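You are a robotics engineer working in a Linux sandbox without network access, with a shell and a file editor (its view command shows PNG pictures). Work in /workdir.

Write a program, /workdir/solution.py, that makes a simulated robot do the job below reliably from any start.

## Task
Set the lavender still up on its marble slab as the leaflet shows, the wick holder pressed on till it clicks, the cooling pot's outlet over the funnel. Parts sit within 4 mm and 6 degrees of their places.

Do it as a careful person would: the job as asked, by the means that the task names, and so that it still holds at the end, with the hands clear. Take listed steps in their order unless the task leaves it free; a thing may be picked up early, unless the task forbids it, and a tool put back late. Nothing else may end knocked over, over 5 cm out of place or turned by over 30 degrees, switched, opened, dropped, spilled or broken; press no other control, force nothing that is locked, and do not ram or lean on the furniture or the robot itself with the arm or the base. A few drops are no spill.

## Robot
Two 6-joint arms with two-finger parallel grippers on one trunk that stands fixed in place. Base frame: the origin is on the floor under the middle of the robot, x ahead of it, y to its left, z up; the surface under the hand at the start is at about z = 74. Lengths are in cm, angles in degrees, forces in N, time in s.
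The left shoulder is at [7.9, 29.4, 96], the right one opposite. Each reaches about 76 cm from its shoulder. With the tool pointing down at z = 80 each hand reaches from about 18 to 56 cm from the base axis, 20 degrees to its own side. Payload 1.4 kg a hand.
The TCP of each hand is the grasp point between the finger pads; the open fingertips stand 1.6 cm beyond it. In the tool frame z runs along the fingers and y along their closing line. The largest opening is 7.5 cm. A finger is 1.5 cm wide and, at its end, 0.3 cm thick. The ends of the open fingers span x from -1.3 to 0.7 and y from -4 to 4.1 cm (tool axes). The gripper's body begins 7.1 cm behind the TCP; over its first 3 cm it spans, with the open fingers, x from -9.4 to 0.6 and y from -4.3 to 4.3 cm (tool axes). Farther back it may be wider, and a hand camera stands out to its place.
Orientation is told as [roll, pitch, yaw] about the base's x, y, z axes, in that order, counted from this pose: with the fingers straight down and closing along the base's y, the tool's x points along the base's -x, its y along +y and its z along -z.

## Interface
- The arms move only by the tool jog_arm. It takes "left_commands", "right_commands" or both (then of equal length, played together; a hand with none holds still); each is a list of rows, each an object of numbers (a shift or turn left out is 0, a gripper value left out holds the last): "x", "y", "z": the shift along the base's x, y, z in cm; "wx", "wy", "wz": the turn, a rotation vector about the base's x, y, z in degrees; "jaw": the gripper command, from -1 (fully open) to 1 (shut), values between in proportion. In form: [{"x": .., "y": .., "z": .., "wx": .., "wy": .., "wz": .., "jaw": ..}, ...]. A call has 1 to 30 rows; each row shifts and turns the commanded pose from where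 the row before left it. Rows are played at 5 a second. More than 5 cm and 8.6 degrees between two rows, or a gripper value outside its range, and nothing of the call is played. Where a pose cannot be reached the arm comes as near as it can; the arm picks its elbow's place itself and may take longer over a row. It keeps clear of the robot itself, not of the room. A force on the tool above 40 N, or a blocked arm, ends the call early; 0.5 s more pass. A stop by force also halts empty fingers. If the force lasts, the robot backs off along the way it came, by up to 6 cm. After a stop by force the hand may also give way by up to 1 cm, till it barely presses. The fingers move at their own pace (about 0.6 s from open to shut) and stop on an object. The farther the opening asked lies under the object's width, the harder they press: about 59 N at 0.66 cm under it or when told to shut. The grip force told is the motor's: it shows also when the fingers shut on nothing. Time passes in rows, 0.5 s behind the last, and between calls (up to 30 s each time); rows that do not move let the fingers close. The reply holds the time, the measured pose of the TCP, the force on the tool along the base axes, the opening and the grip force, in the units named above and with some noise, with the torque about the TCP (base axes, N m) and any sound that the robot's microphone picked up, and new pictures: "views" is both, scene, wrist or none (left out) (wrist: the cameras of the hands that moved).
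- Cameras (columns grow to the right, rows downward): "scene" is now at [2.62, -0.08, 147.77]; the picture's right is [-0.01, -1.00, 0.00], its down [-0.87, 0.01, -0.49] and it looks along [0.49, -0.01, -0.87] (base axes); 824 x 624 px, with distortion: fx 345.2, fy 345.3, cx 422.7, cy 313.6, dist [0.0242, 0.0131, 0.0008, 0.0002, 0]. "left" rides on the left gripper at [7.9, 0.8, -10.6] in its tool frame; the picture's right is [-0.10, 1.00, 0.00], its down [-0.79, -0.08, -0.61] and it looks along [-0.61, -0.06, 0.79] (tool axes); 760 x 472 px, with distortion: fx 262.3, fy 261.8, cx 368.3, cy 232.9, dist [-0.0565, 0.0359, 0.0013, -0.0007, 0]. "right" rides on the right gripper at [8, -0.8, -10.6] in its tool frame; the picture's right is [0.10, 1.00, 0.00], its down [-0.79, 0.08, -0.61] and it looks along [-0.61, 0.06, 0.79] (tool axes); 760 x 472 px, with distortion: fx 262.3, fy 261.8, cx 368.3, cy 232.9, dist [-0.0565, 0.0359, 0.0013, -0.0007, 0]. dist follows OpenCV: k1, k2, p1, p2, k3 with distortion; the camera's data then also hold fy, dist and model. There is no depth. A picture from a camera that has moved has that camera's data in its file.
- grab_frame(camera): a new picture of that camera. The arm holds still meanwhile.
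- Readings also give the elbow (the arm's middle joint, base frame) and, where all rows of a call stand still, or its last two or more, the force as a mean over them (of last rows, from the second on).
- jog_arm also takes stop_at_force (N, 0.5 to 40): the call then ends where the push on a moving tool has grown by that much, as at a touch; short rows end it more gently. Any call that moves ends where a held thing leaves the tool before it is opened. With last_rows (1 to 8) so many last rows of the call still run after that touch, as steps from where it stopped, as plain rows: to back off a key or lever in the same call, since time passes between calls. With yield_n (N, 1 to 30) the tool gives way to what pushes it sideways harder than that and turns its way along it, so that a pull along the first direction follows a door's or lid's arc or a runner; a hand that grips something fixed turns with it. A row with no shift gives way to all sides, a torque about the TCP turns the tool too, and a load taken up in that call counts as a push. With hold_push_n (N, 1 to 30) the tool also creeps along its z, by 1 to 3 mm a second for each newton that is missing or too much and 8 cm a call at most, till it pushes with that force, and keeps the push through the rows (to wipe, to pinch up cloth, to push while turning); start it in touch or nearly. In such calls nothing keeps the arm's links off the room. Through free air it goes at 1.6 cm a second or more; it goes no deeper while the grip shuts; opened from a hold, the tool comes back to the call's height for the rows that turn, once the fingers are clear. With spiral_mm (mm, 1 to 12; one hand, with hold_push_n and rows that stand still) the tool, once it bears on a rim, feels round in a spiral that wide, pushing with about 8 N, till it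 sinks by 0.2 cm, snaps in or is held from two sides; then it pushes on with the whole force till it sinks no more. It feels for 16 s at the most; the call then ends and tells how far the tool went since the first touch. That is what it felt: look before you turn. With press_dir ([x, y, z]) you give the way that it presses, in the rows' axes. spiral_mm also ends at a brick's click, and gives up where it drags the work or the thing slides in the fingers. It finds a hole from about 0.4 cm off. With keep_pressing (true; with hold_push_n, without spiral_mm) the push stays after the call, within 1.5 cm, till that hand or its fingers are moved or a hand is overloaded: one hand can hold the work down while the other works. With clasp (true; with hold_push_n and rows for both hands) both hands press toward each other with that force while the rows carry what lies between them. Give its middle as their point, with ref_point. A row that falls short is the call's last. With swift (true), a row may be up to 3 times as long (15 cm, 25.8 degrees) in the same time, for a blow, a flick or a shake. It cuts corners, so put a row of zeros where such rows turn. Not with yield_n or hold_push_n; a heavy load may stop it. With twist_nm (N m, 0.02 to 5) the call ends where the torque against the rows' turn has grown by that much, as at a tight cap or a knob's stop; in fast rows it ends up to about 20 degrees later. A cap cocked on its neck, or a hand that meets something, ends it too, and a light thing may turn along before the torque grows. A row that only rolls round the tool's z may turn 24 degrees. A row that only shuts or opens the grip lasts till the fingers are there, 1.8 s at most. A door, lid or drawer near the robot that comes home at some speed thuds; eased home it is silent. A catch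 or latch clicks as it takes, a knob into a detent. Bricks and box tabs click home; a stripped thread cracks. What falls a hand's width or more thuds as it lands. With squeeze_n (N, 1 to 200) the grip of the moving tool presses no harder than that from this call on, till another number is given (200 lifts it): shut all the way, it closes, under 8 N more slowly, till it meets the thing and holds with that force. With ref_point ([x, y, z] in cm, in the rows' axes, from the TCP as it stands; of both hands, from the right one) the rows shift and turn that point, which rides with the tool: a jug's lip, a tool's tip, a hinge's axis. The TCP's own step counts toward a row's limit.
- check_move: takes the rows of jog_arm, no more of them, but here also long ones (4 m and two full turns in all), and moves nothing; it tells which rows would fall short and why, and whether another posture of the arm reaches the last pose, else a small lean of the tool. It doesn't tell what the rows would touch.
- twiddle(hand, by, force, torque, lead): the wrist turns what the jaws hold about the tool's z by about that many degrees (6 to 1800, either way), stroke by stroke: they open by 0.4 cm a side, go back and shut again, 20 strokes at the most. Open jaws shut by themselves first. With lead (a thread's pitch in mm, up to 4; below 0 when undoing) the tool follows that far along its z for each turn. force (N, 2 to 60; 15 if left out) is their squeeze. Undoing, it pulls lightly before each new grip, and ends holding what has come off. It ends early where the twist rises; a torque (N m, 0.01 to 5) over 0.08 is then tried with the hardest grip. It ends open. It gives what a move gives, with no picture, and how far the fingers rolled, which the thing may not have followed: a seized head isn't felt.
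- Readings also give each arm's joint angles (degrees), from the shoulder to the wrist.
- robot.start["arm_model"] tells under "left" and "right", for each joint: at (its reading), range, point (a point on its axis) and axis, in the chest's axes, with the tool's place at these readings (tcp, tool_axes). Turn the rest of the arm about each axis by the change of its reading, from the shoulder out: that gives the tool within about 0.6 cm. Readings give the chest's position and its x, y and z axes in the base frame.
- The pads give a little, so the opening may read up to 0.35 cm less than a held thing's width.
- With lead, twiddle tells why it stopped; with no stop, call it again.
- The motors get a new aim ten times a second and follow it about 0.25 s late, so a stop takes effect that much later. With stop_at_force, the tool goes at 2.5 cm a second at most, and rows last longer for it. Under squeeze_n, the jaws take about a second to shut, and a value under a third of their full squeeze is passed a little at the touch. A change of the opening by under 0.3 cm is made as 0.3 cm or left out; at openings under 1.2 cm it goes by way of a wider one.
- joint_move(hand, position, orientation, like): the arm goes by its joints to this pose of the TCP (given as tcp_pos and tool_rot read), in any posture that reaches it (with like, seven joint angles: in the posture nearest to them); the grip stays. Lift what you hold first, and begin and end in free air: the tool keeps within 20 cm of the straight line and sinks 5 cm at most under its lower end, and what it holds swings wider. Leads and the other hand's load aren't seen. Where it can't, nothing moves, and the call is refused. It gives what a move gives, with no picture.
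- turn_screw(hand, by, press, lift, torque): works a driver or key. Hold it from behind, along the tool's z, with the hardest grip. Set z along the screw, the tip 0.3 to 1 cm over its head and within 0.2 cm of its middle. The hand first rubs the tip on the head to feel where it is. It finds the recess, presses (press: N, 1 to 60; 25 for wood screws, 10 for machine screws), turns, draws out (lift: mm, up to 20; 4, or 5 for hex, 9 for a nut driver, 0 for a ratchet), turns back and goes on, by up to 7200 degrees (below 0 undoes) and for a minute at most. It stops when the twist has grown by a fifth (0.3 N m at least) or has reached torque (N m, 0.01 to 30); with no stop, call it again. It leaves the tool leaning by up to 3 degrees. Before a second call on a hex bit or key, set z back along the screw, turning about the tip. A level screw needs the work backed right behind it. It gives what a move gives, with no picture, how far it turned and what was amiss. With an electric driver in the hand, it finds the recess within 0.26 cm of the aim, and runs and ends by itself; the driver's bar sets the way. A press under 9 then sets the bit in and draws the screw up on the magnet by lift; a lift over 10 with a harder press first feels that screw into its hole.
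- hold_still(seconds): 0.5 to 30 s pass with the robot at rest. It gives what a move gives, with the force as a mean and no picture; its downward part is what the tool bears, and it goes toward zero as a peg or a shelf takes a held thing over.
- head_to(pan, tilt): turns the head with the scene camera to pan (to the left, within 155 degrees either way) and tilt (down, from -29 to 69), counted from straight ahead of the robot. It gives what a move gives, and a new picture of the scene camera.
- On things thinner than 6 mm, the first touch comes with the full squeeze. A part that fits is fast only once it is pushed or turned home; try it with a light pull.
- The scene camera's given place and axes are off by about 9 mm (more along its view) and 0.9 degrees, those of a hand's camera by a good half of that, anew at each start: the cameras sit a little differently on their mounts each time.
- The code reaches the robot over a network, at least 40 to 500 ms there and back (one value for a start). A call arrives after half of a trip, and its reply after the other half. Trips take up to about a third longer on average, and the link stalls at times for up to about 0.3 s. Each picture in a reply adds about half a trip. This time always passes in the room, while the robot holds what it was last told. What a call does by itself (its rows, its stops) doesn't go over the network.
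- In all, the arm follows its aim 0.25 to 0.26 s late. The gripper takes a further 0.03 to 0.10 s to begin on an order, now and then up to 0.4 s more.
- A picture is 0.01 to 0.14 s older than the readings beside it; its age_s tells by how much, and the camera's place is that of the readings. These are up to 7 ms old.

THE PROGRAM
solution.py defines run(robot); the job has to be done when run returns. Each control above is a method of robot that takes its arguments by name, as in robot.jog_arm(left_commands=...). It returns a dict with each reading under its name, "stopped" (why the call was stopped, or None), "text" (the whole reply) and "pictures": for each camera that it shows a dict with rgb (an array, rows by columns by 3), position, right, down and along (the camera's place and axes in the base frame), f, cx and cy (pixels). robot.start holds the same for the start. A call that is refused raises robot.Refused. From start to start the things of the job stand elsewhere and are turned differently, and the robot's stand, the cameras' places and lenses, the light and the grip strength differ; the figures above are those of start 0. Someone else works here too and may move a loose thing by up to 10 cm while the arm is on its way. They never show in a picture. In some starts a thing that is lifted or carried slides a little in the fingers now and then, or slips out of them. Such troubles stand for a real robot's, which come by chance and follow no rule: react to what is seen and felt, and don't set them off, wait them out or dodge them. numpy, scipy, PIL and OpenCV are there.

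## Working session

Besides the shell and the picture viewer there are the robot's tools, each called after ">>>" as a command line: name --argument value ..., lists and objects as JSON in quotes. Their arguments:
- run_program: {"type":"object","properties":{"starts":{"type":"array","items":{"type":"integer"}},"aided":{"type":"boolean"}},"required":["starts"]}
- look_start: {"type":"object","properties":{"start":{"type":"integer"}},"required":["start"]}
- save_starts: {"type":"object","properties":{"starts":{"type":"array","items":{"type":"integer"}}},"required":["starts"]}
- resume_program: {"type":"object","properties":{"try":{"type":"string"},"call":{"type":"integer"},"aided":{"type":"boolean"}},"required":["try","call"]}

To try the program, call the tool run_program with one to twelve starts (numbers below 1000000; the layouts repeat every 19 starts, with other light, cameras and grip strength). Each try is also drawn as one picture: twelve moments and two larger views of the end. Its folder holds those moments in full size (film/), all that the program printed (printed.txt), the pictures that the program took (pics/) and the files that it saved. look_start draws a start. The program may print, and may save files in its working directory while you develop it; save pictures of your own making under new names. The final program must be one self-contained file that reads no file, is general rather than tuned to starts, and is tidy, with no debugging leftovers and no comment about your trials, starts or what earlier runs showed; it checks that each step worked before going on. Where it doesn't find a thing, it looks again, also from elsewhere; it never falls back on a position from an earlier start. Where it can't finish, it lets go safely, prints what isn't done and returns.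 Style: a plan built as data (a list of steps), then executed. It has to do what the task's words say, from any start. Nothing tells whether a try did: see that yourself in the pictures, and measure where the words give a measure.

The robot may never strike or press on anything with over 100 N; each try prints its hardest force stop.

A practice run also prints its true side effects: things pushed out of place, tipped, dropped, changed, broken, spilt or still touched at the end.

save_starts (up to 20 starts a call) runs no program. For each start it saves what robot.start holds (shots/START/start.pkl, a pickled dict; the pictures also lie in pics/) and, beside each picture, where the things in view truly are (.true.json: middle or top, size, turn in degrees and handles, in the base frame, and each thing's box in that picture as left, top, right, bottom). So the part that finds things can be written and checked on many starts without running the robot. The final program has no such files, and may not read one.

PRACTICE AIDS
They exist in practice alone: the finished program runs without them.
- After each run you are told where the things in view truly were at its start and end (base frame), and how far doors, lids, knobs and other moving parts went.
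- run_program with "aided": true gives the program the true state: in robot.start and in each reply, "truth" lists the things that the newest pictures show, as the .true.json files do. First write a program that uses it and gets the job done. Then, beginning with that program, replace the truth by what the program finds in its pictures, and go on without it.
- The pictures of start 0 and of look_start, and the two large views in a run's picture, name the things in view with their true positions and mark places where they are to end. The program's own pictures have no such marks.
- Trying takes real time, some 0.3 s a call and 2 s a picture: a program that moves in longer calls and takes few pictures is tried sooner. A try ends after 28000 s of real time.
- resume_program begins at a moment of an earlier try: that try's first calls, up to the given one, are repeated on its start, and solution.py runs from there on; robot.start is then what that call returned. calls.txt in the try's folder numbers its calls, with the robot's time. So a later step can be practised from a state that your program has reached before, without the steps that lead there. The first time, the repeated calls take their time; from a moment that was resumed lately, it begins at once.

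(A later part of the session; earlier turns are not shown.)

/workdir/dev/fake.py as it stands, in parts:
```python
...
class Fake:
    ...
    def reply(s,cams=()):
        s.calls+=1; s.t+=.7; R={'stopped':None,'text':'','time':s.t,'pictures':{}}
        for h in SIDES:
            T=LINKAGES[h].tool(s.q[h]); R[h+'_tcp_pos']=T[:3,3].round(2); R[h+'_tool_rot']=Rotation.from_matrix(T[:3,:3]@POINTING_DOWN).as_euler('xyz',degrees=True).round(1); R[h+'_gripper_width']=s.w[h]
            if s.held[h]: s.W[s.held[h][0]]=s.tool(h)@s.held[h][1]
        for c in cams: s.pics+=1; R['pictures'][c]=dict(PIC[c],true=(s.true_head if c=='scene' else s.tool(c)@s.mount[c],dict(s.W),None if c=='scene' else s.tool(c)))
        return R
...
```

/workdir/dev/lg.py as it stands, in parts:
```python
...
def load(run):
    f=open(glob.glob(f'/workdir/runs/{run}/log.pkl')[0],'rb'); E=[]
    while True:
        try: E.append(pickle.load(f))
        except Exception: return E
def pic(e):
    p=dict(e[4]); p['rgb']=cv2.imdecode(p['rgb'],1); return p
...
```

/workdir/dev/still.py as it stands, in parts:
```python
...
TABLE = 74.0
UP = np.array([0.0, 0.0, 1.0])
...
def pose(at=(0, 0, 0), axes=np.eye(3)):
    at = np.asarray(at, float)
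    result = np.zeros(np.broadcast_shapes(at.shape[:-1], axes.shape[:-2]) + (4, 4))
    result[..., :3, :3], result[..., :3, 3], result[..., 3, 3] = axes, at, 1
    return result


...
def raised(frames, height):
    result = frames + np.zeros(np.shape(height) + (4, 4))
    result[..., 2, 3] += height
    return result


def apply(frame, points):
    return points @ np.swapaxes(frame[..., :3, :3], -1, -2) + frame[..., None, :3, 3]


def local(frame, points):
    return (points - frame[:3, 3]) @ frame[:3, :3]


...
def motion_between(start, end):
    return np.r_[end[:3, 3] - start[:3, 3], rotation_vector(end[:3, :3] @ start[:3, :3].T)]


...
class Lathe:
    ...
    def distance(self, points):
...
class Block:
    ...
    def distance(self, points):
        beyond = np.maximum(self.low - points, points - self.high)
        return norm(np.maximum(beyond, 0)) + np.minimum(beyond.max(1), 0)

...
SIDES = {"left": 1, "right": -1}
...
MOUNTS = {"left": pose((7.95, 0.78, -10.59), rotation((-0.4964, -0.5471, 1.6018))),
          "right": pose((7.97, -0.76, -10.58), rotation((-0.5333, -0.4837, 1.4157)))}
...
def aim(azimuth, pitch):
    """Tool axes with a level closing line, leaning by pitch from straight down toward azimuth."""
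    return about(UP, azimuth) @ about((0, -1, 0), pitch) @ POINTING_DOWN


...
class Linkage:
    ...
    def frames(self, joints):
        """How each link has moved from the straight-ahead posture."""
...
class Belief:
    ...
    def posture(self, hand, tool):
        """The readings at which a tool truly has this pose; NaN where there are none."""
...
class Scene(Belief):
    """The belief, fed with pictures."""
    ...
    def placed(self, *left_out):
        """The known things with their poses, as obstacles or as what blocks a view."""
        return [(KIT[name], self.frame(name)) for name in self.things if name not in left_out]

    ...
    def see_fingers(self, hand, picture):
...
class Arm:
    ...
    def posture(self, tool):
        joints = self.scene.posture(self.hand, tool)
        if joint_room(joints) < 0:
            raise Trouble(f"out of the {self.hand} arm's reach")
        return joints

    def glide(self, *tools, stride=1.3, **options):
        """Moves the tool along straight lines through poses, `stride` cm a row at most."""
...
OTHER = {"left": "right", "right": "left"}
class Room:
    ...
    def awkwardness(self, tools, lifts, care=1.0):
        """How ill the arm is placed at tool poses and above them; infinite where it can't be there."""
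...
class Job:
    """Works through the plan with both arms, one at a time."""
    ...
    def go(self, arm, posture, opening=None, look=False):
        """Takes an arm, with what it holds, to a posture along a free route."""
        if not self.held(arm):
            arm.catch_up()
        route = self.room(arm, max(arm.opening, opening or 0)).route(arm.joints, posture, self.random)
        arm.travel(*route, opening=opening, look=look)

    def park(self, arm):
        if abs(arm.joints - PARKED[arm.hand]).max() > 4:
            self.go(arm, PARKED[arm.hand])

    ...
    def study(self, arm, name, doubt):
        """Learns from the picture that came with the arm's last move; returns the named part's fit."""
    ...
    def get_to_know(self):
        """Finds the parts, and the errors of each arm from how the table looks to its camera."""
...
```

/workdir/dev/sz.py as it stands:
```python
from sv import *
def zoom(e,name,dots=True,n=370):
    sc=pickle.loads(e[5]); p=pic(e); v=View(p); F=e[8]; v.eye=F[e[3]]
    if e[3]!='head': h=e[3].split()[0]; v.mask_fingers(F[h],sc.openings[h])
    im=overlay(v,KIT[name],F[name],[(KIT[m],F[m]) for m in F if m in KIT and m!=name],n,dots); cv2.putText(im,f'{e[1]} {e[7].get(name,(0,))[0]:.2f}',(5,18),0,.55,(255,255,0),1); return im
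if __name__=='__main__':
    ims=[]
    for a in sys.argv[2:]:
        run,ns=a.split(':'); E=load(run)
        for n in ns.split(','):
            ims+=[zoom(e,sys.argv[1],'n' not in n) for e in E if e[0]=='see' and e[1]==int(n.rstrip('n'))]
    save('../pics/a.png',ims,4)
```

View /workdir/pics/a.png

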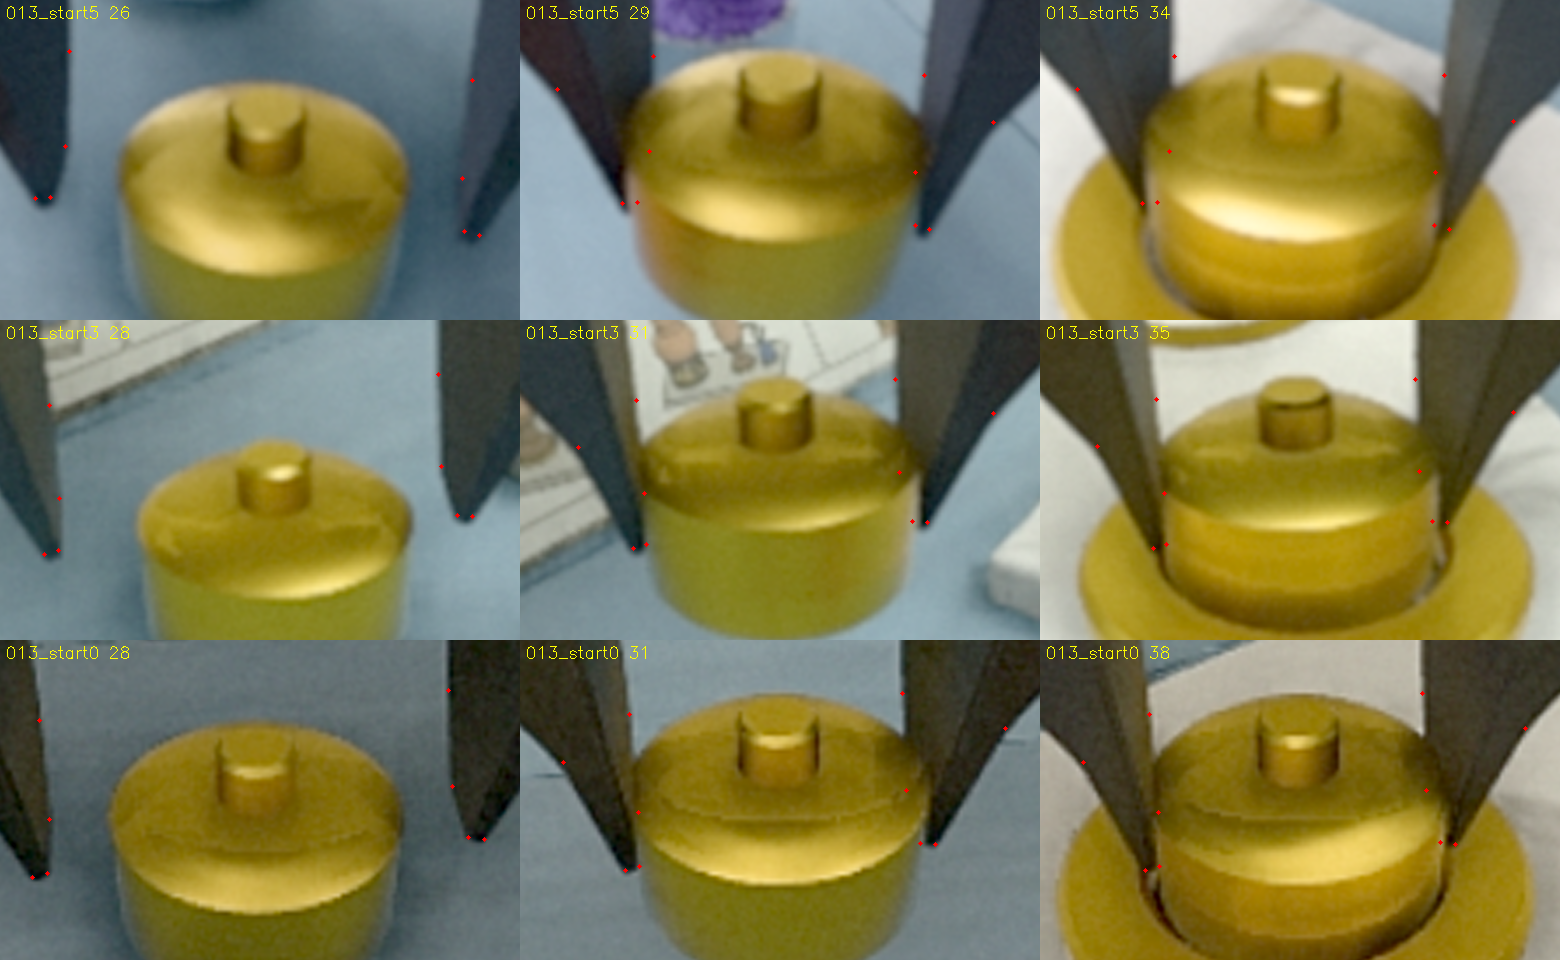

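```bash
cd /workdir/dev && export OMP_NUM_THREADS=1 OPENBLAS_NUM_THREADS=1; cat > t12.py <<'EOF'
from lg import *
import still as S
ims=[]
for run in sys.argv[1:]:
    E=load(run); sc0=S.Scene(); print(run)
    for e in E:
        if e[0]=='see' and 'tour' not in e[10] and e[2]=='' and e[3]!='head' or (e[0]=='see' and e[2]=='' and e[3]!='head'):
            sc=pickle.loads(e[5]); h=e[3].split()[0]; p=pic(e)
            s=S.Scene(); f=s.see_fingers(h,p); f2=sc.see_fingers(h,p)
            print('  ',e[1],h,'alone q%.2f su%.0f'%(f.quality,f.surprise),motion_between(MOUNTS[h],s.frames[e[3]])*np.repeat([1,57.3],3),'| in run q%.2f'%f2.quality,motion_between(MOUNTS[h],e[8][e[3]] if 0 else pickle.loads(e[5]).frames[e[3]])*np.repeat([1,57.3],3))
EOF
python t12.py 013_start5 013_start3 013_start0 013_start1
```

```text
013_start5
   7 left alone q0.61 su8 [-0.47 -0.15  0.96  0.14  0.17  0.05] | in run q0.61 [-0.47 -0.14  0.94  0.12  0.18  0.04]
   9 left alone q0.29 su2 [0. 0. 0. 0. 0. 0.] | in run q0.24 [-0.45 -0.17  0.95  0.05  0.09  0.  ]
   11 left alone q0.53 su8 [-0.47 -0.15  0.98  0.16  0.13  0.01] | in run q0.52 [-0.46 -0.17  0.95  0.05  0.1  -0.01]
   13 left alone q0.58 su6 [-0.45 -0.16  0.91  0.11  0.02  0.03] | in run q0.60 [-0.47 -0.16  0.94  0.09  0.17  0.01]
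   17 right alone q0.53 su1 [-0.03 -0.12  0.29 -0.03  0.09  0.02] | in run q0.51 [-0.02 -0.13  0.2   0.02  0.2  -0.01]
   19 right alone q0.47 su1 [-0.06 -0.11  0.39 -0.05  0.11 -0.01] | in run q0.44 [-0.02 -0.11  0.2   0.07  0.24  0.03]
   21 right alone q0.42 su1 [ 0.03 -0.17  0.16  0.17  0.11  0.01] | in run q0.34 [-0.01 -0.11  0.18  0.08  0.27  0.06]
   23 right alone q0.54 su1 [-0.01 -0.1   0.19  0.06  0.19  0.  ] | in run q0.55 [-0.02 -0.1   0.18  0.1   0.29  0.04]
013_start3
   7 left alone q0.58 su4 [ 0.16  0.6  -0.21 -0.16  0.07 -0.02] | in run q0.59 [ 0.17  0.61 -0.24 -0.2   0.02  0.03]
   9 left alone q0.49 su3 [ 0.1   0.56  0.03 -0.16  0.12 -0.06] | in run q0.38 [ 0.16  0.62 -0.25 -0.17  0.1   0.05]
   11 left alone q0.51 su4 [ 0.13  0.61 -0.1  -0.1   0.1  -0.  ] | in run q0.47 [ 0.15  0.62 -0.28 -0.22  0.26  0.05]
   13 left alone q0.64 su4 [ 0.18  0.59 -0.23 -0.18  0.03 -0.03] | in run q0.64 [ 0.14  0.63 -0.3  -0.21  0.33  0.12]
   17 right alone q0.53 su4 [ 0.35 -0.33  0.47 -0.01  0.22  0.05] | in run q0.49 [ 0.38 -0.37  0.4  -0.09  0.11 -0.05]
   19 right alone q0.50 su4 [ 0.29 -0.3   0.65  0.    0.23  0.04] | in run q0.38 [ 0.39 -0.37  0.4  -0.1   0.06 -0.05]
   21 right alone q0.40 su3 [ 0.4  -0.36  0.36  0.11  0.14  0.1 ] | in run q0.36 [ 0.41 -0.37  0.39 -0.11  0.04 -0.01]
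   23 right alone q0.60 su3 [ 0.38 -0.33  0.4   0.01  0.18  0.04] | in run q0.60 [ 0.4  -0.37  0.4  -0.14  0.02 -0.03]
013_start0
   7 left alone q0.69 su2 [-0.25  0.33  0.3  -0.02 -0.05 -0.05] | in run q0.69 [-0.25  0.35  0.29  0.04 -0.09  0.01]
   9 left alone q0.67 su3 [-0.27  0.31  0.34 -0.13  0.02  0.01] | in run q0.64 [-0.25  0.34  0.3   0.   -0.07  0.02]
   11 left alone q0.59 su2 [-0.26  0.34  0.32 -0.01 -0.   -0.  ] | in run q0.60 [-0.25  0.35  0.31  0.02 -0.07  0.05]
   13 left alone q0.67 su2 [-0.24  0.33  0.26 -0.03 -0.03  0.  ] | in run q0.67 [-0.25  0.36  0.3   0.05 -0.06  0.08]
   17 right alone q0.67 su6 [-0.57 -0.04  0.77  0.07  0.11  0.02] | in run q0.68 [-0.6  -0.05  0.76  0.08  0.19 -0.05]
   19 right alone q0.55 su10 [-0.64 -0.05  0.93  0.15  0.21 -0.14] | in run q0.40 [-0.6  -0.05  0.76  0.07  0.22 -0.03]
   21 right alone q0.48 su8 [-0.61 -0.04  0.92  0.    0.03  0.01] | in run q0.42 [-0.61 -0.04  0.75  0.1   0.32 -0.01]
   23 right alone q0.59 su7 [-0.58 -0.04  0.76  0.11  0.1  -0.03] | in run q0.59 [-0.63 -0.05  0.73  0.09  0.43 -0.06]
013_start1
   7 left alone q0.73 su4 [-0.16 -0.47  0.38 -0.02  0.08  0.17] | in run q0.72 [-0.16 -0.46  0.35 -0.01  0.1   0.22]
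   9 left alone q0.65 su5 [-0.17 -0.47  0.45 -0.08  0.12  0.16] | in run q0.58 [-0.16 -0.47  0.36 -0.08  0.12  0.22]
   11 left alone q0.61 su4 [-0.17 -0.46  0.44  0.05  0.17  0.16] | in run q0.56 [-0.17 -0.47  0.36 -0.09  0.18  0.22]
   13 left alone q0.69 su3 [-0.13 -0.47  0.3  -0.03  0.05  0.15] | in run q0.71 [-0.17 -0.47  0.35 -0.1   0.19  0.27]
   17 right alone q0.68 su7 [ 0.04  0.87 -0.03 -0.21  0.1  -0.12] | in run q0.68 [ 0.03  0.88 -0.04 -0.24  0.15 -0.08]
   19 right alone q0.67 su8 [ 0.01  0.89  0.06 -0.18  0.17 -0.13] | in run q0.64 [ 0.02  0.87 -0.03 -0.28  0.22 -0.11]
   21 right alone q0.58 su9 [-0.    0.87  0.1  -0.31  0.19 -0.1 ] | in run q0.53 [ 0.02  0.88 -0.03 -0.3   0.26 -0.06]
   23 right alone q0.73 su7 [ 0.06  0.88 -0.08 -0.2   0.05 -0.09] | in run q0.70 [ 0.01  0.87 -0.06 -0.32  0.33 -0.07]
```

```bash
cd /workdir/dev && export OMP_NUM_THREADS=1 OPENBLAS_NUM_THREADS=1; cat > t13.py <<'EOF'
from lg import *
E=load(sys.argv[1]); h=sys.argv[2]; lo,hi=map(int,sys.argv[3:5])
for e in E:
    if e[0]=='call' and lo<=e[1]<=hi:
        r=e[5]; print(e[1],e[9].split('/',1)[-1][-22:],np.array(r[h+'_tcp_pos']),np.array(r[h+'_tool_rot']),'F',np.array(r[h+'_ft_force']),'T',np.array(r[h+'_wrist_torque']),np.delete(r[h+'_joint angles'],2))
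    if e[0]=='follow' and lo<=e[1]<=hi: print('      goal-q',(e[3]['goal']-e[3]['q']).round(2),'cmd-q',(e[3]['cmd']-e[3]['q']).round(2))
EOF
python t13.py 013_start5 right 25 41; python t13.py 013_start5 right 65 70
```

```text
25 pick/go/travel [26.74  1.74 80.4 ] [ -0.4 -13.3  61.7] F [0.2 0.  2. ] T [-0.03  0.11 -0.04] [ 57.1  31.  106.1  29.7  89.4  -4.5]
      goal-q [ 0.03 -0.12  0.08 -0.14 -0.03  0.08] cmd-q [ 0.44  1.22  0.88 -1.4   0.95 -0.82]
26 pick/glide [27.23  2.25 76.84] [ -0.8 -14.1  62.1] F [0.6 0.6 1.9] T [-0.07  0.11 -0.06] [ 57.   36.1 107.3  22.4  89.5  -4.9]
      goal-q [ 0.01  0.03  0.01 -0.09 -0.02  0.08] cmd-q [ 0.06  1.4   0.81 -1.37  0.95 -0.81]
27 pick/glide [27.29  2.26 76.15] [ -0.5 -14.1  61.8] F [-0.1  0.5  2.3] T [-0.1   0.01  0.04] [ 56.8  37.2 107.4  21.3  89.2  -4.8]
      goal-q [-0.   -0.07 -0.02 -0.02  0.12  0.  ] cmd-q [-0.41  1.31  0.77 -1.29 -0.86  0.89]
28 pick/set_opening [27.28  2.28 76.14] [ -0.3 -14.1  61.7] F [-0.8  0.9  6.6] T [-0.17 -0.12  0.04] [ 56.8  37.2 107.4  21.3  89.1  -4.8]
29 pick/glide [27.37  2.23 80.81] [ -0.4 -14.2  61.7] F [-0.1 -0.1 -3.7] T [ 0.06 -0.06  0.04] [ 56.7  31.2 104.7  29.9  89.1  -4.9]
      goal-q [ 0.11  0.19 -0.3   0.3  -0.06  0.11] cmd-q [ 0.01 -1.92 -1.63  1.48 -0.3   0.33]
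30 place/carry/go/travel [ 45.18 -23.32  80.08] [ -1.3 -13.6  14.9] F [0.5 0.7 1.7] T [-0.01  0.08  0.08] [ 10.3  34.4 101.3  30.7  90.2  -4.5]
      goal-q [ 0.02 -0.13 -0.15  0.03 -0.38 -0.34] cmd-q [-0.39  1.12  0.57 -1.32  0.61  0.54]
31 place/lower/glide [ 45.49 -23.18  78.47] [ -1.7 -13.5  15.8] F [-0.1 -0.2  1.6] T [ 0.02  0.1  -0.01] [ 10.6  36.9 101.3  28.2  90.5  -5.1]
      goal-q [-0.14  0.04  0.04 -0.28  0.15  0.13] cmd-q [ 0.27  1.28  0.73 -1.63  1.15 -0.76]
32 place/lower/trim/trim [ 45.51 -22.97  78.48] [ -0.9 -13.8  21.4] F [ 1.4 -1.1  0. ] T [-0.04  0.04 -0.05] [ 10.6  36.9 101.3  28.1  88.3 -10.6]
      goal-q [ 0.02  0.12 -0.17  0.18  0.03  0.03] cmd-q [ 0.12  0.07 -0.22 -0.21 -0.93 -0.86]
33 place/lower/trim/trim [ 45.52 -23.06  78.47] [ -1.2 -13.7  22.5] F [-0.3  0.4 -0.4] T [-0.02  0.03 -0.08] [ 10.5  36.9 101.3  28.1  88.4 -11.6]
      goal-q [-0.01 -0.03  0.02 -0.06 -0.06  0.01] cmd-q [ 0.09 -0.07 -0.03 -0.47 -0.28 -0.88]
34 place/lower/glide [ 45.64 -23.03  77.5 ] [ -1.7 -14.   16. ] F [-0.8 -0.4  2.8] T [-0.03  0.08  0.03] [ 10.7  38.1 101.9  25.8  90.4  -5.1]
      goal-q [ 0.05  0.46  0.02 -0.19 -0.06  0.09] cmd-q [ 0.46  1.7   0.71 -1.54  0.94  0.98]
35 place/lower/glide [ 45.64 -22.99  77.47] [ -1.5 -14.1  15.9] F [-0.1 -0.6  8.2] T [-0.2   0.06  0.05] [ 10.7  38.1 102.   25.7  90.2  -5.1]
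      goal-q [-0.01  0.54  0.7  -1.67 -0.01 -0.01] cmd-q [ 0.05  1.79  1.39 -3.04 -0.97  0.88]
36 place/glide [ 45.81 -23.05  79.16] [ -1.7 -14.4  15.9] F [-0.6  0.3 -4. ] T [ 0.01 -0.06 -0.02] [ 10.6  36.1 100.9  28.6  90.3  -5.2]
      goal-q [ 0.06  0.11  0.09  0.14 -0.16  0.05] cmd-q [ 0.07 -2.07 -1.21  1.32 -0.38  0.27]
37 place/lower/glide [ 45.43 -23.11  78.5 ] [ -1.1 -14.4  15.5] F [-0.7  0.8  2.8] T [-0.05  0.09  0.05] [ 10.4  36.2 102.5  26.9  89.8  -5. ]
      goal-q [ 0.13  0.34 -0.55  0.08  0.2  -0.11] cmd-q [-0.28  1.57  0.14 -1.28 -0.75  0.78]
38 place/lower/trim/trim [ 45.69 -23.16  78.09] [ -1.5 -14.5  16.9] F [-5.1 -0.3  2.1] T [-0.03  0.11 -0.04] [ 10.4  37.  102.2  26.2  89.9  -6.3]
      goal-q [-0.03  0.32 -0.51  0.12 -0.04  0.06] cmd-q [-0.13  1.56 -1.8  -1.24 -0.27 -0.84]
39 place/lower/glide [ 45.67 -23.26  77.45] [ -1.6 -14.3  15.7] F [0.3 0.9 6.7] T [-0.08  0.07  0.07] [ 10.3  37.9 102.3  25.4  90.2  -5.3]
      goal-q [ 0.02  0.5   0.08 -0.73 -0.26  0.13] cmd-q [-0.4   1.74  0.77 -2.09  0.74  1.02]
40 place/lower/glide [ 45.66 -23.2   77.46] [ -1.3 -14.3  15.6] F [-0.4  0.3  9.1] T [-0.23  0.05  0.02] [ 10.3  37.9 102.3  25.4  90.   -5.1]
      goal-q [-0.04  0.81  0.2  -1.16  0.18  0.1 ] cmd-q [-0.45  2.06  0.89 -2.52 -0.78  0.98]
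41 place/glide [ 45.76 -23.18  79.24] [ -1.4 -14.5  15.7] F [ 0.7  0.3 -3.3] T [ 0.03 -0.08 -0.04] [ 10.3  35.8 101.3  28.3  90.1  -5.2]
      goal-q [-0.04  0.25  0.13 -0.14 -0.07  0.06] cmd-q [-0.14 -1.93 -1.17  1.03 -0.29  0.28]
65 place/lower/trim/trim [ 45.93 -23.24  77.95] [ -1.8 -14.2  17.4] F [-4.4  0.1  0.5] T [-0.04  0.1  -0.06] [ 10.4  37.8 101.1  26.7  90.1  -6.8]
      goal-q [-0.01 -0.07 -0.26  0.07 -0.08 -0.1 ] cmd-q [-0.12  1.17 -1.55 -1.29 -0.3  -0.99]
66 place/lower/glide [ 45.9  -23.16  77.45] [ -1.3 -14.5  16.4] F [-1.1  0.9  8. ] T [-0.22  0.04  0.14] [ 10.3  38.2 101.8  25.4  89.8  -5.9]
      goal-q [-0.18  0.58 -0.14 -0.34  0.03  0.53] cmd-q [-0.6   1.83  0.54 -1.7  -0.93  1.41]
67 place/lower/glide [ 45.92 -23.14  77.49] [ -0.7 -13.2  15.9] F [-6.4 -0.3  3.2] T [-0.1  -0.13  0.06] [10.1 39.2 99.8 27.8 89.4 -5.6]
      goal-q [-0.12  0.55  0.32 -0.63  0.3   0.15] cmd-q [-0.53  1.81 -0.95  0.56 -0.67  1.04]
68 place/release/push [ 45.92 -23.11  77.52] [ -0.7 -13.2  15.8] F [-4.8 -1.2  1.9] T [-0.05 -0.11  0.07] [10.1 39.2 99.8 27.8 89.4 -5.5]
69 ce/release/set_opening [ 46.11 -23.46  77.61] [ -0.6 -13.4  15.1] F [-2.7 -0.3  1.5] T [-0.07 -0.06  0.06] [ 9.5 39.2 99.5 27.9 89.3 -5.4]
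70 place/release/glide [ 46.17 -23.58  82.18] [ -0.6 -13.2  15.1] F [ 0.2  0.5 -3.8] T [ 0.02 -0.1  -0.04] [ 9.4 34.3 95.9 36.6 89.3 -5.5]
      goal-q [ 0.17 -0.3   0.23 -0.05  0.02  0.17] cmd-q [ 0.07 -2.26 -0.98  1.19 -0.22  0.39]
```

```bash
cd /workdir/dev && cat > exp1.py <<'EOF'
import still as S, numpy as np, pickle, cv2
from still import *
def run(robot):
    job=S.Job(robot); job.get_to_know(); sc=job.scene
    for hand in SIDES:
        arm=job.arms[hand]; job.park(job.arms[OTHER[hand]])
        for opening,pitch in ((4.3,15),(2.0,25),(7.5,15),(4.3,45)):
            # a free spot near the slab
            best=None
            room=job.room(arm,opening)
            tools=np.array([pose((x,y*SIDES[hand],TABLE+3),aim(float(a),float(pitch))) for x in range(30,62,2) for y in range(-10,50,2) for a in (-40,-20,0,20,40)])
            c=room.awkwardness(tools,(0,4))
            gap=np.min([p.distance(local(f,tools[:,:3,3]-2.5*UP)) for p,f in sc.placed()],axis=0)
            c=c+np.where(gap<opening/2+1.5,np.inf,0)+0.1*gap
            T=tools[c.argmin()]
            job.go(arm,arm.posture(raised(T,3)),opening,look=True); job.study(arm,'slab',np.zeros((6,6)))
            arm.glide(raised(T,1),raised(T,-0.3),look=True); job.study(arm,'slab',np.zeros((6,6)))
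            tip=lambda F:apply(F,np.array([(x,y*opening/2,1.57) for x in(-.52,.48) for y in(-1,1)]))[:,2].min()-TABLE
            out=[]
            for want in (0.7,0.4,0.1,-0.3,-0.8,-1.3):
                arm.glide(raised(T,want-tip(T)),stride=0.4,look=want==-0.8)
                out.append(f'{want}:{tip(arm.tool):.2f}/F{arm.reply[hand+"_ft_force"][2]:.0f}')
            print(hand,opening,pitch,T[:3,3],' '.join(out))
            arm.glide(raised(T,4))
EOF
cat > /workdir/solution.py <<'EOF'
import sys; sys.path.insert(0,'/workdir/dev')
from exp1 import run
EOF
```

```text
(no output)
```

>>> run_program --starts '[5,3,0]' --aided true

```text
start 5: the program ran to its end; ended at 230 s after 107 calls; force stops 0; side effects: none; picture: runs/014_start5/film.png
truly, at the start (base frame, cm): marble slab middle [48.9, -14.4, 75.0], turned 69.0 degrees; spirit burner middle [27.2, 2.1, 75.6], turned -141.0 degrees; iron trivet middle [29.6, -22.3, 76.9], turned -100.0 degrees; copper boiler middle [50.6, 10.0, 77.7], turned -168.0 degrees; copper column middle [35.0, 34.0, 76.8], turned -120.0 degrees; lavender sieve middle [29.6, 12.7, 77.0], turned -4.0 degrees; onion dome middle [67.3, 25.5, 77.3], turned -70.0 degrees; scent flask middle [56.8, -64.6, 76.5], turned 40.0 degrees; little funnel middle [33.0, -31.5, 75.4], turned -66.0 degrees; walnut pedestal middle [31.1, -46.8, 77.5], turned -163.0 degrees; cooling pot middle [41.7, -48.5, 77.7], turned -99.0 degrees; cooling coil middle [76.6, -46.0, 79.2], turned 150.0 degrees; swan neck pipe middle [58.5, -48.0, 79.4], turned -90.0 degrees; still thermometer middle [32.9, -58.5, 75.1], turned 150.0 degrees; wick holder middle [30.1, 21.5, 74.9], turned -138.0 degrees; pipe holder middle [56.0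, -48.0, 77.2], turned -90.0 degrees
truly, at the end (base frame, cm): marble slab middle [48.9, -14.4, 75.0], turned 69.0 degrees; spirit burner middle [27.2, 2.1, 75.6], turned -141.0 degrees; iron trivet middle [29.6, -22.3, 76.9], turned -100.0 degrees; copper boiler middle [50.6, 10.0, 77.7], turned -168.0 degrees; copper column middle [35.0, 34.0, 76.8], turned -120.0 degrees; lavender sieve middle [29.6, 12.7, 77.0], turned -4.0 degrees; onion dome middle [67.3, 25.5, 77.3], turned -70.0 degrees; scent flask middle [56.8, -64.6, 76.5], turned 40.0 degrees; little funnel middle [33.0, -31.5, 75.4], turned -66.0 degrees; cooling coil middle [76.6, -46.0, 79.2], turned 150.0 degrees; swan neck pipe middle [58.5, -48.0, 79.4], turned -90.0 degrees; still thermometer middle [32.9, -58.5, 75.1], turned 150.0 degrees; wick holder middle [30.1, 21.5, 74.9], turned -138.0 degrees; leaflet middle [76.3, -6.4, 87.3], turned -84.0 degrees; spindle holder middle [37.5, 80.5, 76.2], turned -90.0 degrees
left 4.3 15 [42. 36. 77.] 0.7:0.71/F2 0.4:0.66/F6 0.1:0.64/F8 -0.3:0.63/F10 -0.8:0.62/F14 -1.3:0.61/F19
left 2.0 25 [44. -2. 77.] 0.7:0.86/F2 0.4:0.64/F1 0.1:0.31/F6 -0.3:0.30/F7 -0.8:0.29/F9 -1.3:0.27/F11
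left 7.5 15 [44. 32. 77.] 0.7:0.71/F2 0.4:0.51/F2 0.1:0.29/F4 -0.3:0.29/F7 -0.8:0.26/F12 -1.3:0.26/F14
left 4.3 45 [42. -4. 77.] 0.7:0.71/F2 0.4:0.41/F2 0.1:0.32/F2 -0.3:0.30/F4 -0.8:0.27/F8 -1.3:0.23/F8
right 4.3 15 [ 44. -34.  77.] 0.7:0.63/F3 0.4:0.47/F4 0.1:0.44/F7 -0.3:0.44/F10 -0.8:0.43/F12 -1.3:0.42/F15
right 2.0 25 [32.  4. 77.] 0.7:0.56/F2 0.4:0.45/F5 0.1:0.44/F8 -0.3:0.41/F10 -0.8:0.41/F14 -1.3:0.38/F16
right 7.5 15 [ 40. -34.  77.] 0.7:0.71/F2 0.4:0.44/F6 0.1:0.40/F7 -0.3:0.39/F9 -0.8:0.36/F14 -1.3:0.35/F18
right 4.3 45 [44.  0. 77.] 0.7:0.63/F2 0.4:0.47/F2 0.1:0.36/F3 -0.3:0.32/F5 -0.8:0.28/F8 -1.3:0.26/F9

start 3: the program ran to its end; ended at 275 s after 107 calls; force stops 0; side effects: none; picture: runs/014_start3/film.png
truly, at the start (base frame, cm): marble slab middle [47.2, 3.2, 75.0], turned 5.0 degrees; spirit burner middle [62.1, 17.9, 75.6], turned 169.0 degrees; iron trivet middle [37.4, 17.8, 76.9], turned 90.0 degrees; copper boiler middle [51.7, 19.3, 77.7], turned -109.0 degrees; copper column middle [35.8, 30.6, 76.8], turned 55.0 degrees; lavender sieve middle [46.2, 47.9, 77.0], turned -63.0 degrees; onion dome middle [63.0, 31.7, 77.3], turned -84.0 degrees; scent flask middle [54.6, -17.0, 76.5], turned -62.0 degrees; little funnel middle [48.7, -52.3, 75.4], turned -66.0 degrees; walnut pedestal middle [37.8, -25.3, 77.5], turned -84.0 degrees; cooling pot middle [49.2, -32.7, 77.7], turned -94.0 degrees; cooling coil middle [38.7, -40.5, 79.2], turned -3.0 degrees; swan neck pipe middle [66.7, -40.7, 79.4], turned -104.0 degrees; still thermometer middle [60.4, -24.2, 75.1], turned -75.0 degrees; wick holder middle [47.7, 33.7, 74.9], turned -63.0 degrees
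truly, at the end (base frame, cm): marble slab middle [47.2, 3.2, 75.0], turned 5.0 degrees; spirit burner middle [62.1, 17.9, 75.6], turned 169.0 degrees; iron trivet middle [37.4, 17.8, 76.9], turned 90.0 degrees; copper boiler middle [51.7, 19.3, 77.7], turned -109.0 degrees; copper column middle [35.8, 30.6, 76.8], turned 55.0 degrees; lavender sieve middle [46.2, 47.9, 77.0], turned -63.0 degrees; onion dome middle [63.0, 31.7, 77.3], turned -84.0 degrees; scent flask middle [54.6, -17.0, 76.5], turned -62.0 degrees; little funnel middle [48.7, -52.3, 75.4], turned -66.0 degrees; walnut pedestal middle [37.8, -25.3, 77.5], turned -84.0 degrees; cooling pot middle [49.2, -32.7, 77.7], turned -94.0 degrees; cooling coil middle [38.7, -40.5, 79.2], turned -3.0 degrees; swan neck pipe middle [66.7, -40.7, 79.4], turned -104.0 degrees; still thermometer middle [60.4, -24.2, 75.1], turned -75.0 degrees; wick holder middle [47.7, 33.7, 74.9], turned -63.0 degrees; pipe holder middle [64.2, -40.1, 77.2], turned -104.0 degrees
left 4.3 15 [48. 38. 77.] 0.7:0.81/F3 0.4:0.57/F3 0.1:0.33/F4 -0.3:0.28/F7 -0.8:0.25/F10 -1.3:0.21/F12
left 2.0 25 [32. -8. 77.] 0.7:0.76/F4 0.4:0.74/F5 0.1:0.73/F6 -0.3:0.70/F11 -0.8:0.67/F14 -1.3:0.62/F16
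left 7.5 15 [44. 40. 77.] 0.7:0.66/F2 0.4:0.47/F4 0.1:0.44/F7 -0.3:0.40/F9 -0.8:0.33/F12 -1.3:0.28/F14
left 4.3 45 [56. 34. 77.] 0.7:0.74/F3 0.4:0.45/F3 0.1:0.29/F4 -0.3:0.21/F7 -0.8:0.17/F10 -1.3:0.09/F12
right 4.3 15 [44. -8. 77.] 0.7:0.62/F1 0.4:0.53/F5 0.1:0.53/F7 -0.3:0.51/F9 -0.8:0.47/F11 -1.3:0.45/F14
right 2.0 25 [50. -6. 77.] 0.7:0.85/F2 0.4:0.48/F2 0.1:0.46/F5 -0.3:0.42/F6 -0.8:0.39/F10 -1.3:0.35/F12
right 7.5 15 [ 38. -10.  77.] 0.7:0.72/F2 0.4:0.61/F3 0.1:0.59/F9 -0.3:0.57/F10 -0.8:0.54/F15 -1.3:0.53/F17
right 4.3 45 [ 54. -46.  77.] 0.7:0.76/F2 0.4:0.52/F2 0.1:0.43/F3 -0.3:0.39/F6 -0.8:0.35/F9 -1.3:0.31/F12

start 0: the program ran to its end; ended at 242 s after 107 calls; force stops 0; side effects: none; picture: runs/014_start0/film.png
truly, at the start (base frame, cm): marble slab middle [42.3, -1.5, 75.0], turned -89.0 degrees; spirit burner middle [42.2, 45.5, 75.6], turned 84.0 degrees; iron trivet middle [46.1, 26.9, 76.9], turned 87.0 degrees; copper boiler middle [30.5, 38.3, 77.7], turned 32.0 degrees; copper column middle [34.1, 22.7, 76.8], turned 107.0 degrees; lavender sieve middle [56.4, 23.6, 77.0], turned 87.0 degrees; onion dome middle [57.9, 7.6, 77.3], turned 147.0 degrees; scent flask middle [33.2, -25.2, 76.5], turned -1.0 degrees; little funnel middle [30.2, -19.0, 75.4], turned 141.0 degrees; walnut pedestal middle [53.9, -3.6, 77.5], turned 4.0 degrees; cooling pot middle [44.4, -38.0, 77.7], turned 66.0 degrees; cooling coil middle [33.5, -42.2, 79.2], turned -99.0 degrees; swan neck pipe middle [58.8, -37.1, 79.4], turned -89.0 degrees; still thermometer middle [60.8, -22.9, 75.1], turned 95.0 degrees; wick holder middle [32.1, 12.2, 74.9], turned -21.0 degrees; pipe holder middle [56.3, -37.2, 77.2], turned -89.0 degrees
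truly, at the end (base frame, cm): marble slab middle [42.3, -1.5, 75.0], turned -89.0 degrees; spirit burner middle [42.2, 45.5, 75.6], turned 84.0 degrees; iron trivet middle [46.1, 26.9, 76.9], turned 87.0 degrees; copper boiler middle [30.5, 38.3, 77.7], turned 32.0 degrees; copper column middle [34.1, 22.7, 76.8], turned 107.0 degrees; lavender sieve middle [56.4, 23.6, 77.0], turned 87.0 degrees; onion dome middle [57.9, 7.6, 77.3], turned 147.0 degrees; scent flask middle [33.2, -25.2, 76.5], turned -1.0 degrees; little funnel middle [30.2, -19.0, 75.4], turned 141.0 degrees; walnut pedestal middle [53.9, -3.6, 77.5], turned 4.0 degrees; cooling pot middle [44.4, -38.0, 77.7], turned 66.0 degrees; cooling coil middle [33.5, -42.2, 79.2], turned -99.0 degrees; swan neck pipe middle [58.8, -37.1, 79.4], turned -89.0 degrees; still thermometer middle [60.8, -22.9, 75.1], turned 95.0 degrees; wick holder middle [32.1, 12.2, 74.9], turned -21.0 degrees; pipe holder middle [56.3, -37.2, 77.2], turned -89.0 degrees
left 4.3 15 [38. 18. 77.] 0.7:0.76/F2 0.4:0.43/F2 0.1:0.23/F6 -0.3:0.20/F8 -0.8:0.14/F13 -1.3:0.12/F16
left 2.0 25 [50. 16. 77.] 0.7:0.69/F3 0.4:0.45/F2 0.1:0.21/F5 -0.3:0.21/F5 -0.8:0.17/F8 -1.3:0.11/F12
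left 7.5 15 [40. 38. 77.] 0.7:0.76/F2 0.4:0.59/F2 0.1:0.31/F2 -0.3:0.18/F8 -0.8:0.13/F11 -1.3:0.08/F16
left 4.3 45 [44. 40. 77.] 0.7:0.76/F2 0.4:0.42/F2 0.1:0.21/F3 -0.3:0.15/F6 -0.8:0.12/F10 -1.3:0.09/F16
right 4.3 15 [ 52. -18.  77.] 0.7:0.85/F2 0.4:0.30/F2 0.1:0.25/F6 -0.3:0.21/F8 -0.8:0.17/F9 -1.3:0.13/F11
right 2.0 25 [ 50. -26.  77.] 0.7:0.79/F2 0.4:0.53/F1 0.1:0.25/F4 -0.3:0.19/F6 -0.8:0.15/F9 -1.3:0.11/F12
right 7.5 15 [ 48. -24.  77.] 0.7:0.64/F2 0.4:0.38/F2 0.1:0.31/F6 -0.3:0.27/F8 -0.8:0.24/F10 -1.3:0.22/F13
right 4.3 45 [ 52. -18.  77.] 0.7:0.78/F3 0.4:0.56/F2 0.1:0.18/F3 -0.3:0.16/F6 -0.8:0.11/F9 -1.3:0.05/F15
```

```bash
cd /workdir/dev && export OMP_NUM_THREADS=1 OPENBLAS_NUM_THREADS=1; cat > /workdir/solution.py <<'EOF'
import sys; sys.path.insert(0,'/workdir/dev')
from logger import run
EOF
python sz.py flask 013_start5:183,184,189,189n,190,191,193,199,207,207n,222,222n; python lg.py 013_start5 160 195 | cut -c1-200
```

```text
160 t341 r1242 pick/glide 8r  [67.26 25.65 83.57] F [-0. -0. -4.] w 2.27 
   load 1.19
   see160 dom61 | true-sla [18.4 39.9  6.6] err [ 0.41  0.09 -0.01] tilt 0/0.2
161 t349 r1276 place/carry/go/travel 25r  [ 45.87 -22.23 101.53] F [-5.  8. -4.] w 2.27 
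   load 1.11
   see161 col48 pip66 sie58 pip45 pot41 coi29 fla32 dom62 | true-col [-0.2 -0.2  9.9] err [ 0.03  0.03 -0.01] tilt 1/0.8
162 t351 r1288 place/lower/glide 6r  [ 46.2  -22.19  98.71] F [ 6. -9.  1.] w 2.27 
   load 1.10
   see162 col58 pot41 coi30 fla39 the32 dom58 | true-col [-0.1 -0.4  6.9] err [-0.02  0.03  0.02] tilt 1/0.3
163 t353 r1299 place/lower/trim/trim 3r  [ 46.33 -21.83  98.65] F [ 6. -8.  1.] w 2.27 
164 t354 r1304 place/lower/trim/trim 3r  [ 46.36 -21.86  98.45] F [-3.  3. -1.] w 2.27 
165 t356 r1309 place/lower/trim/trim 3r  [ 46.25 -21.67  97.58] F [-1.  2.  0.] w 2.27 
166 t357 r1314 place/lower/trim/trim 4r  [ 46.65 -22.16  99.45] F [ 0.  0. -4.] w 2.27 
167 t359 r1331 place/lower/glide 9r  [ 46.4  -21.96  97.75] F [ 4. -5. -2.] w 2.27 
   see167 col64 pot50 fla22 the55 dom58 | true-col [ 0.1 -0.2  6. ] err [-0.    0.01 -0.03] tilt 1/1.0
168 t361 r1345 place/lower/glide 4r  [ 46.44 -22.18  97.53] F [-0. -1.  2.] w 2.27 
169 t363 r1354 place/glide 5r  [ 46.58 -22.28 101.03] F [-6.  8. -4.] w 2.27 
170 t365 r1361 place/lower/glide 6r  [ 46.43 -21.85  98.69] F [ 6. -9.  1.] w 2.27 
   see170 col63 pot49 coi28 fla39 the54 dom58 | true-col [-0.1 -0.2  6.9] err [ 0.1   0.1  -0.04] tilt 0/0.4
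171 t367 r1370 place/lower/trim/trim 4r  [ 46.26 -21.7   97.81] F [ 0. -0.  2.] w 2.27 
172 t368 r1374 place/lower/trim/trim 3r  [ 46.39 -21.76  98.05] F [-5.  6. -3.] w 2.27 
173 t370 r1385 place/lower/glide 6r  [ 46.52 -21.84  97.35] F [ 6. -8.  1.] w 2.27 
   see173 col59 pot49 fla27 the63 dom59 | true-col [ 0.  -0.1  5.6] err [ 0.09 -0.02 -0.08] tilt 0/0.3
174 t372 r1403 place/lower/glide 4r  [ 46.48 -21.87  97.32] F [ 5. -7.  0.] w 2.27 
175 t373 r1410 place/release/push 4r  [ 46.45 -21.82  97.08] F [ 4. -6.  0.] w 2.27 
176 t375 r1415 place/release/set_opening 1r  [ 46.39 -21.87  96.98] F [-1.  1. -0.] w 4.27 left hand out of reach, approached as far as the arm can: row 1 (row 1: the arm can't take that pose from thi
177 t377 r1421 place/release/glide 7r  [ 46.37 -21.9  100.97] F [-1.  1.  0.] w 4.27 
   see177 pot22 coi21 fla17 the4 dom58 | true-col [0.  0.  5.2] err [-0.18  0.29 -0.27] tilt 0/0.4
PLAN flask onto slab right cost 1.3 pitch 42
178 t379 r1426 pick/park/go/catch_up 0r  [ 46.01 -21.39  96.68] F [ 6. -8.  1.] w 4.27 
179 t389 r1452 pick/park/go/travel 30r  [ 29.04  -3.08 147.36] F [1. 0. 1.] w 4.27 
180 t395 r1468 pick/park/go/travel 30r  [ 46.38  23.14 123.88] F [-1. -0.  2.] w 4.27 
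181 t401 r1480 pick/park/go/travel 25r  [ 24.96  47.95 100.11] F [ 1. -1.  2.] w 4.27 
182 t402 r1482 pick/go/catch_up 0r  [ 24.6  -47.75 100.03] F [ 1. -0.  1.] w 3.28 
183 t405 r1490 pick/go/travel 13r  [ 56.23 -64.48  83.87] F [-8.  4.  1.] w 3.98 
   see183 coi14 fla38 | true-sla [  7.9 -50.2   1.5] err [-0.25 -0.09  0.01] tilt 0/0.0
184 t408 r1499 pick/glide 8r  [ 56.48 -64.26  80.06] F [-1. -1.  2.] w 3.98 
   see184 coi8 fla40 | true-sla [  7.9 -50.2   1.5] err [-0.22 -0.09  0.02] tilt 0/0.0
185 t410 r1503 pick/glide 5r  [ 56.43 -64.26  79.17] F [0. 0. 2.] w 3.98 
186 t411 r1506 pick/trim 3r  [ 56.54 -64.15  79.23] F [-2.  0. -1.] w 3.98 
187 t412 r1508 pick/trim 3r  [ 56.55 -64.03  79.23] F [ 7. -5. -2.] w 3.98 
188 t414 r1513 pick/set_opening 1r {'squeeze_n': 22} [ 56.58 -63.98  79.32] F [ 6. -4. -1.] w 1.79 
189 t416 r1521 pick/glide 7r  [ 56.49 -63.91  83.75] F [-0.  0. -4.] w 1.79 
   load 0.68
   see189 pip38 coi10 fla39 | true-sla [  7.9 -50.    5.9] err [-0.29 -0.17 -0.02] tilt 1/3.8
190 t423 r1543 place/carry/go/travel 26r  [52.41 -3.26 83.19] F [-1. -1.  2.] w 1.79 
   load 0.72
   see190 sla46 fla28 | true-sla [ 4.2 11.2  5.7] err [-0.04 -0.24  0.06] tilt 4/0.1
191 t425 r1551 place/lower/glide 5r  [52.63 -3.57 81.8 ] F [1. 1. 2.] w 1.79 
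   load 0.71
   see191 sla42 fla30 | true-sla [ 4.2 11.2  4.3] err [ 0.   -0.26  0.04] tilt 4/0.3
192 t426 r1558 place/lower/trim/trim 3r  [52.5  -3.73 81.13] F [-3. -1.  1.] w 1.79 
193 t428 r1568 place/lower/glide 5r  [52.8  -3.5  80.91] F [-2.  0.  4.] w 1.79 
   see193 sla44 fla41 | true-sla [ 4.4 11.2  3.5] err [ 0.02 -0.1  -0.02] tilt 5/1.9
194 t430 r1584 place/lower/glide 4r  [52.86 -3.4  80.9 ] F [1. 1. 3.] w 1.79 
195 t432 r1594 place/glide 5r  [53.04 -3.33 82.41] F [ 0.  0. -4.] w 1.79 
```

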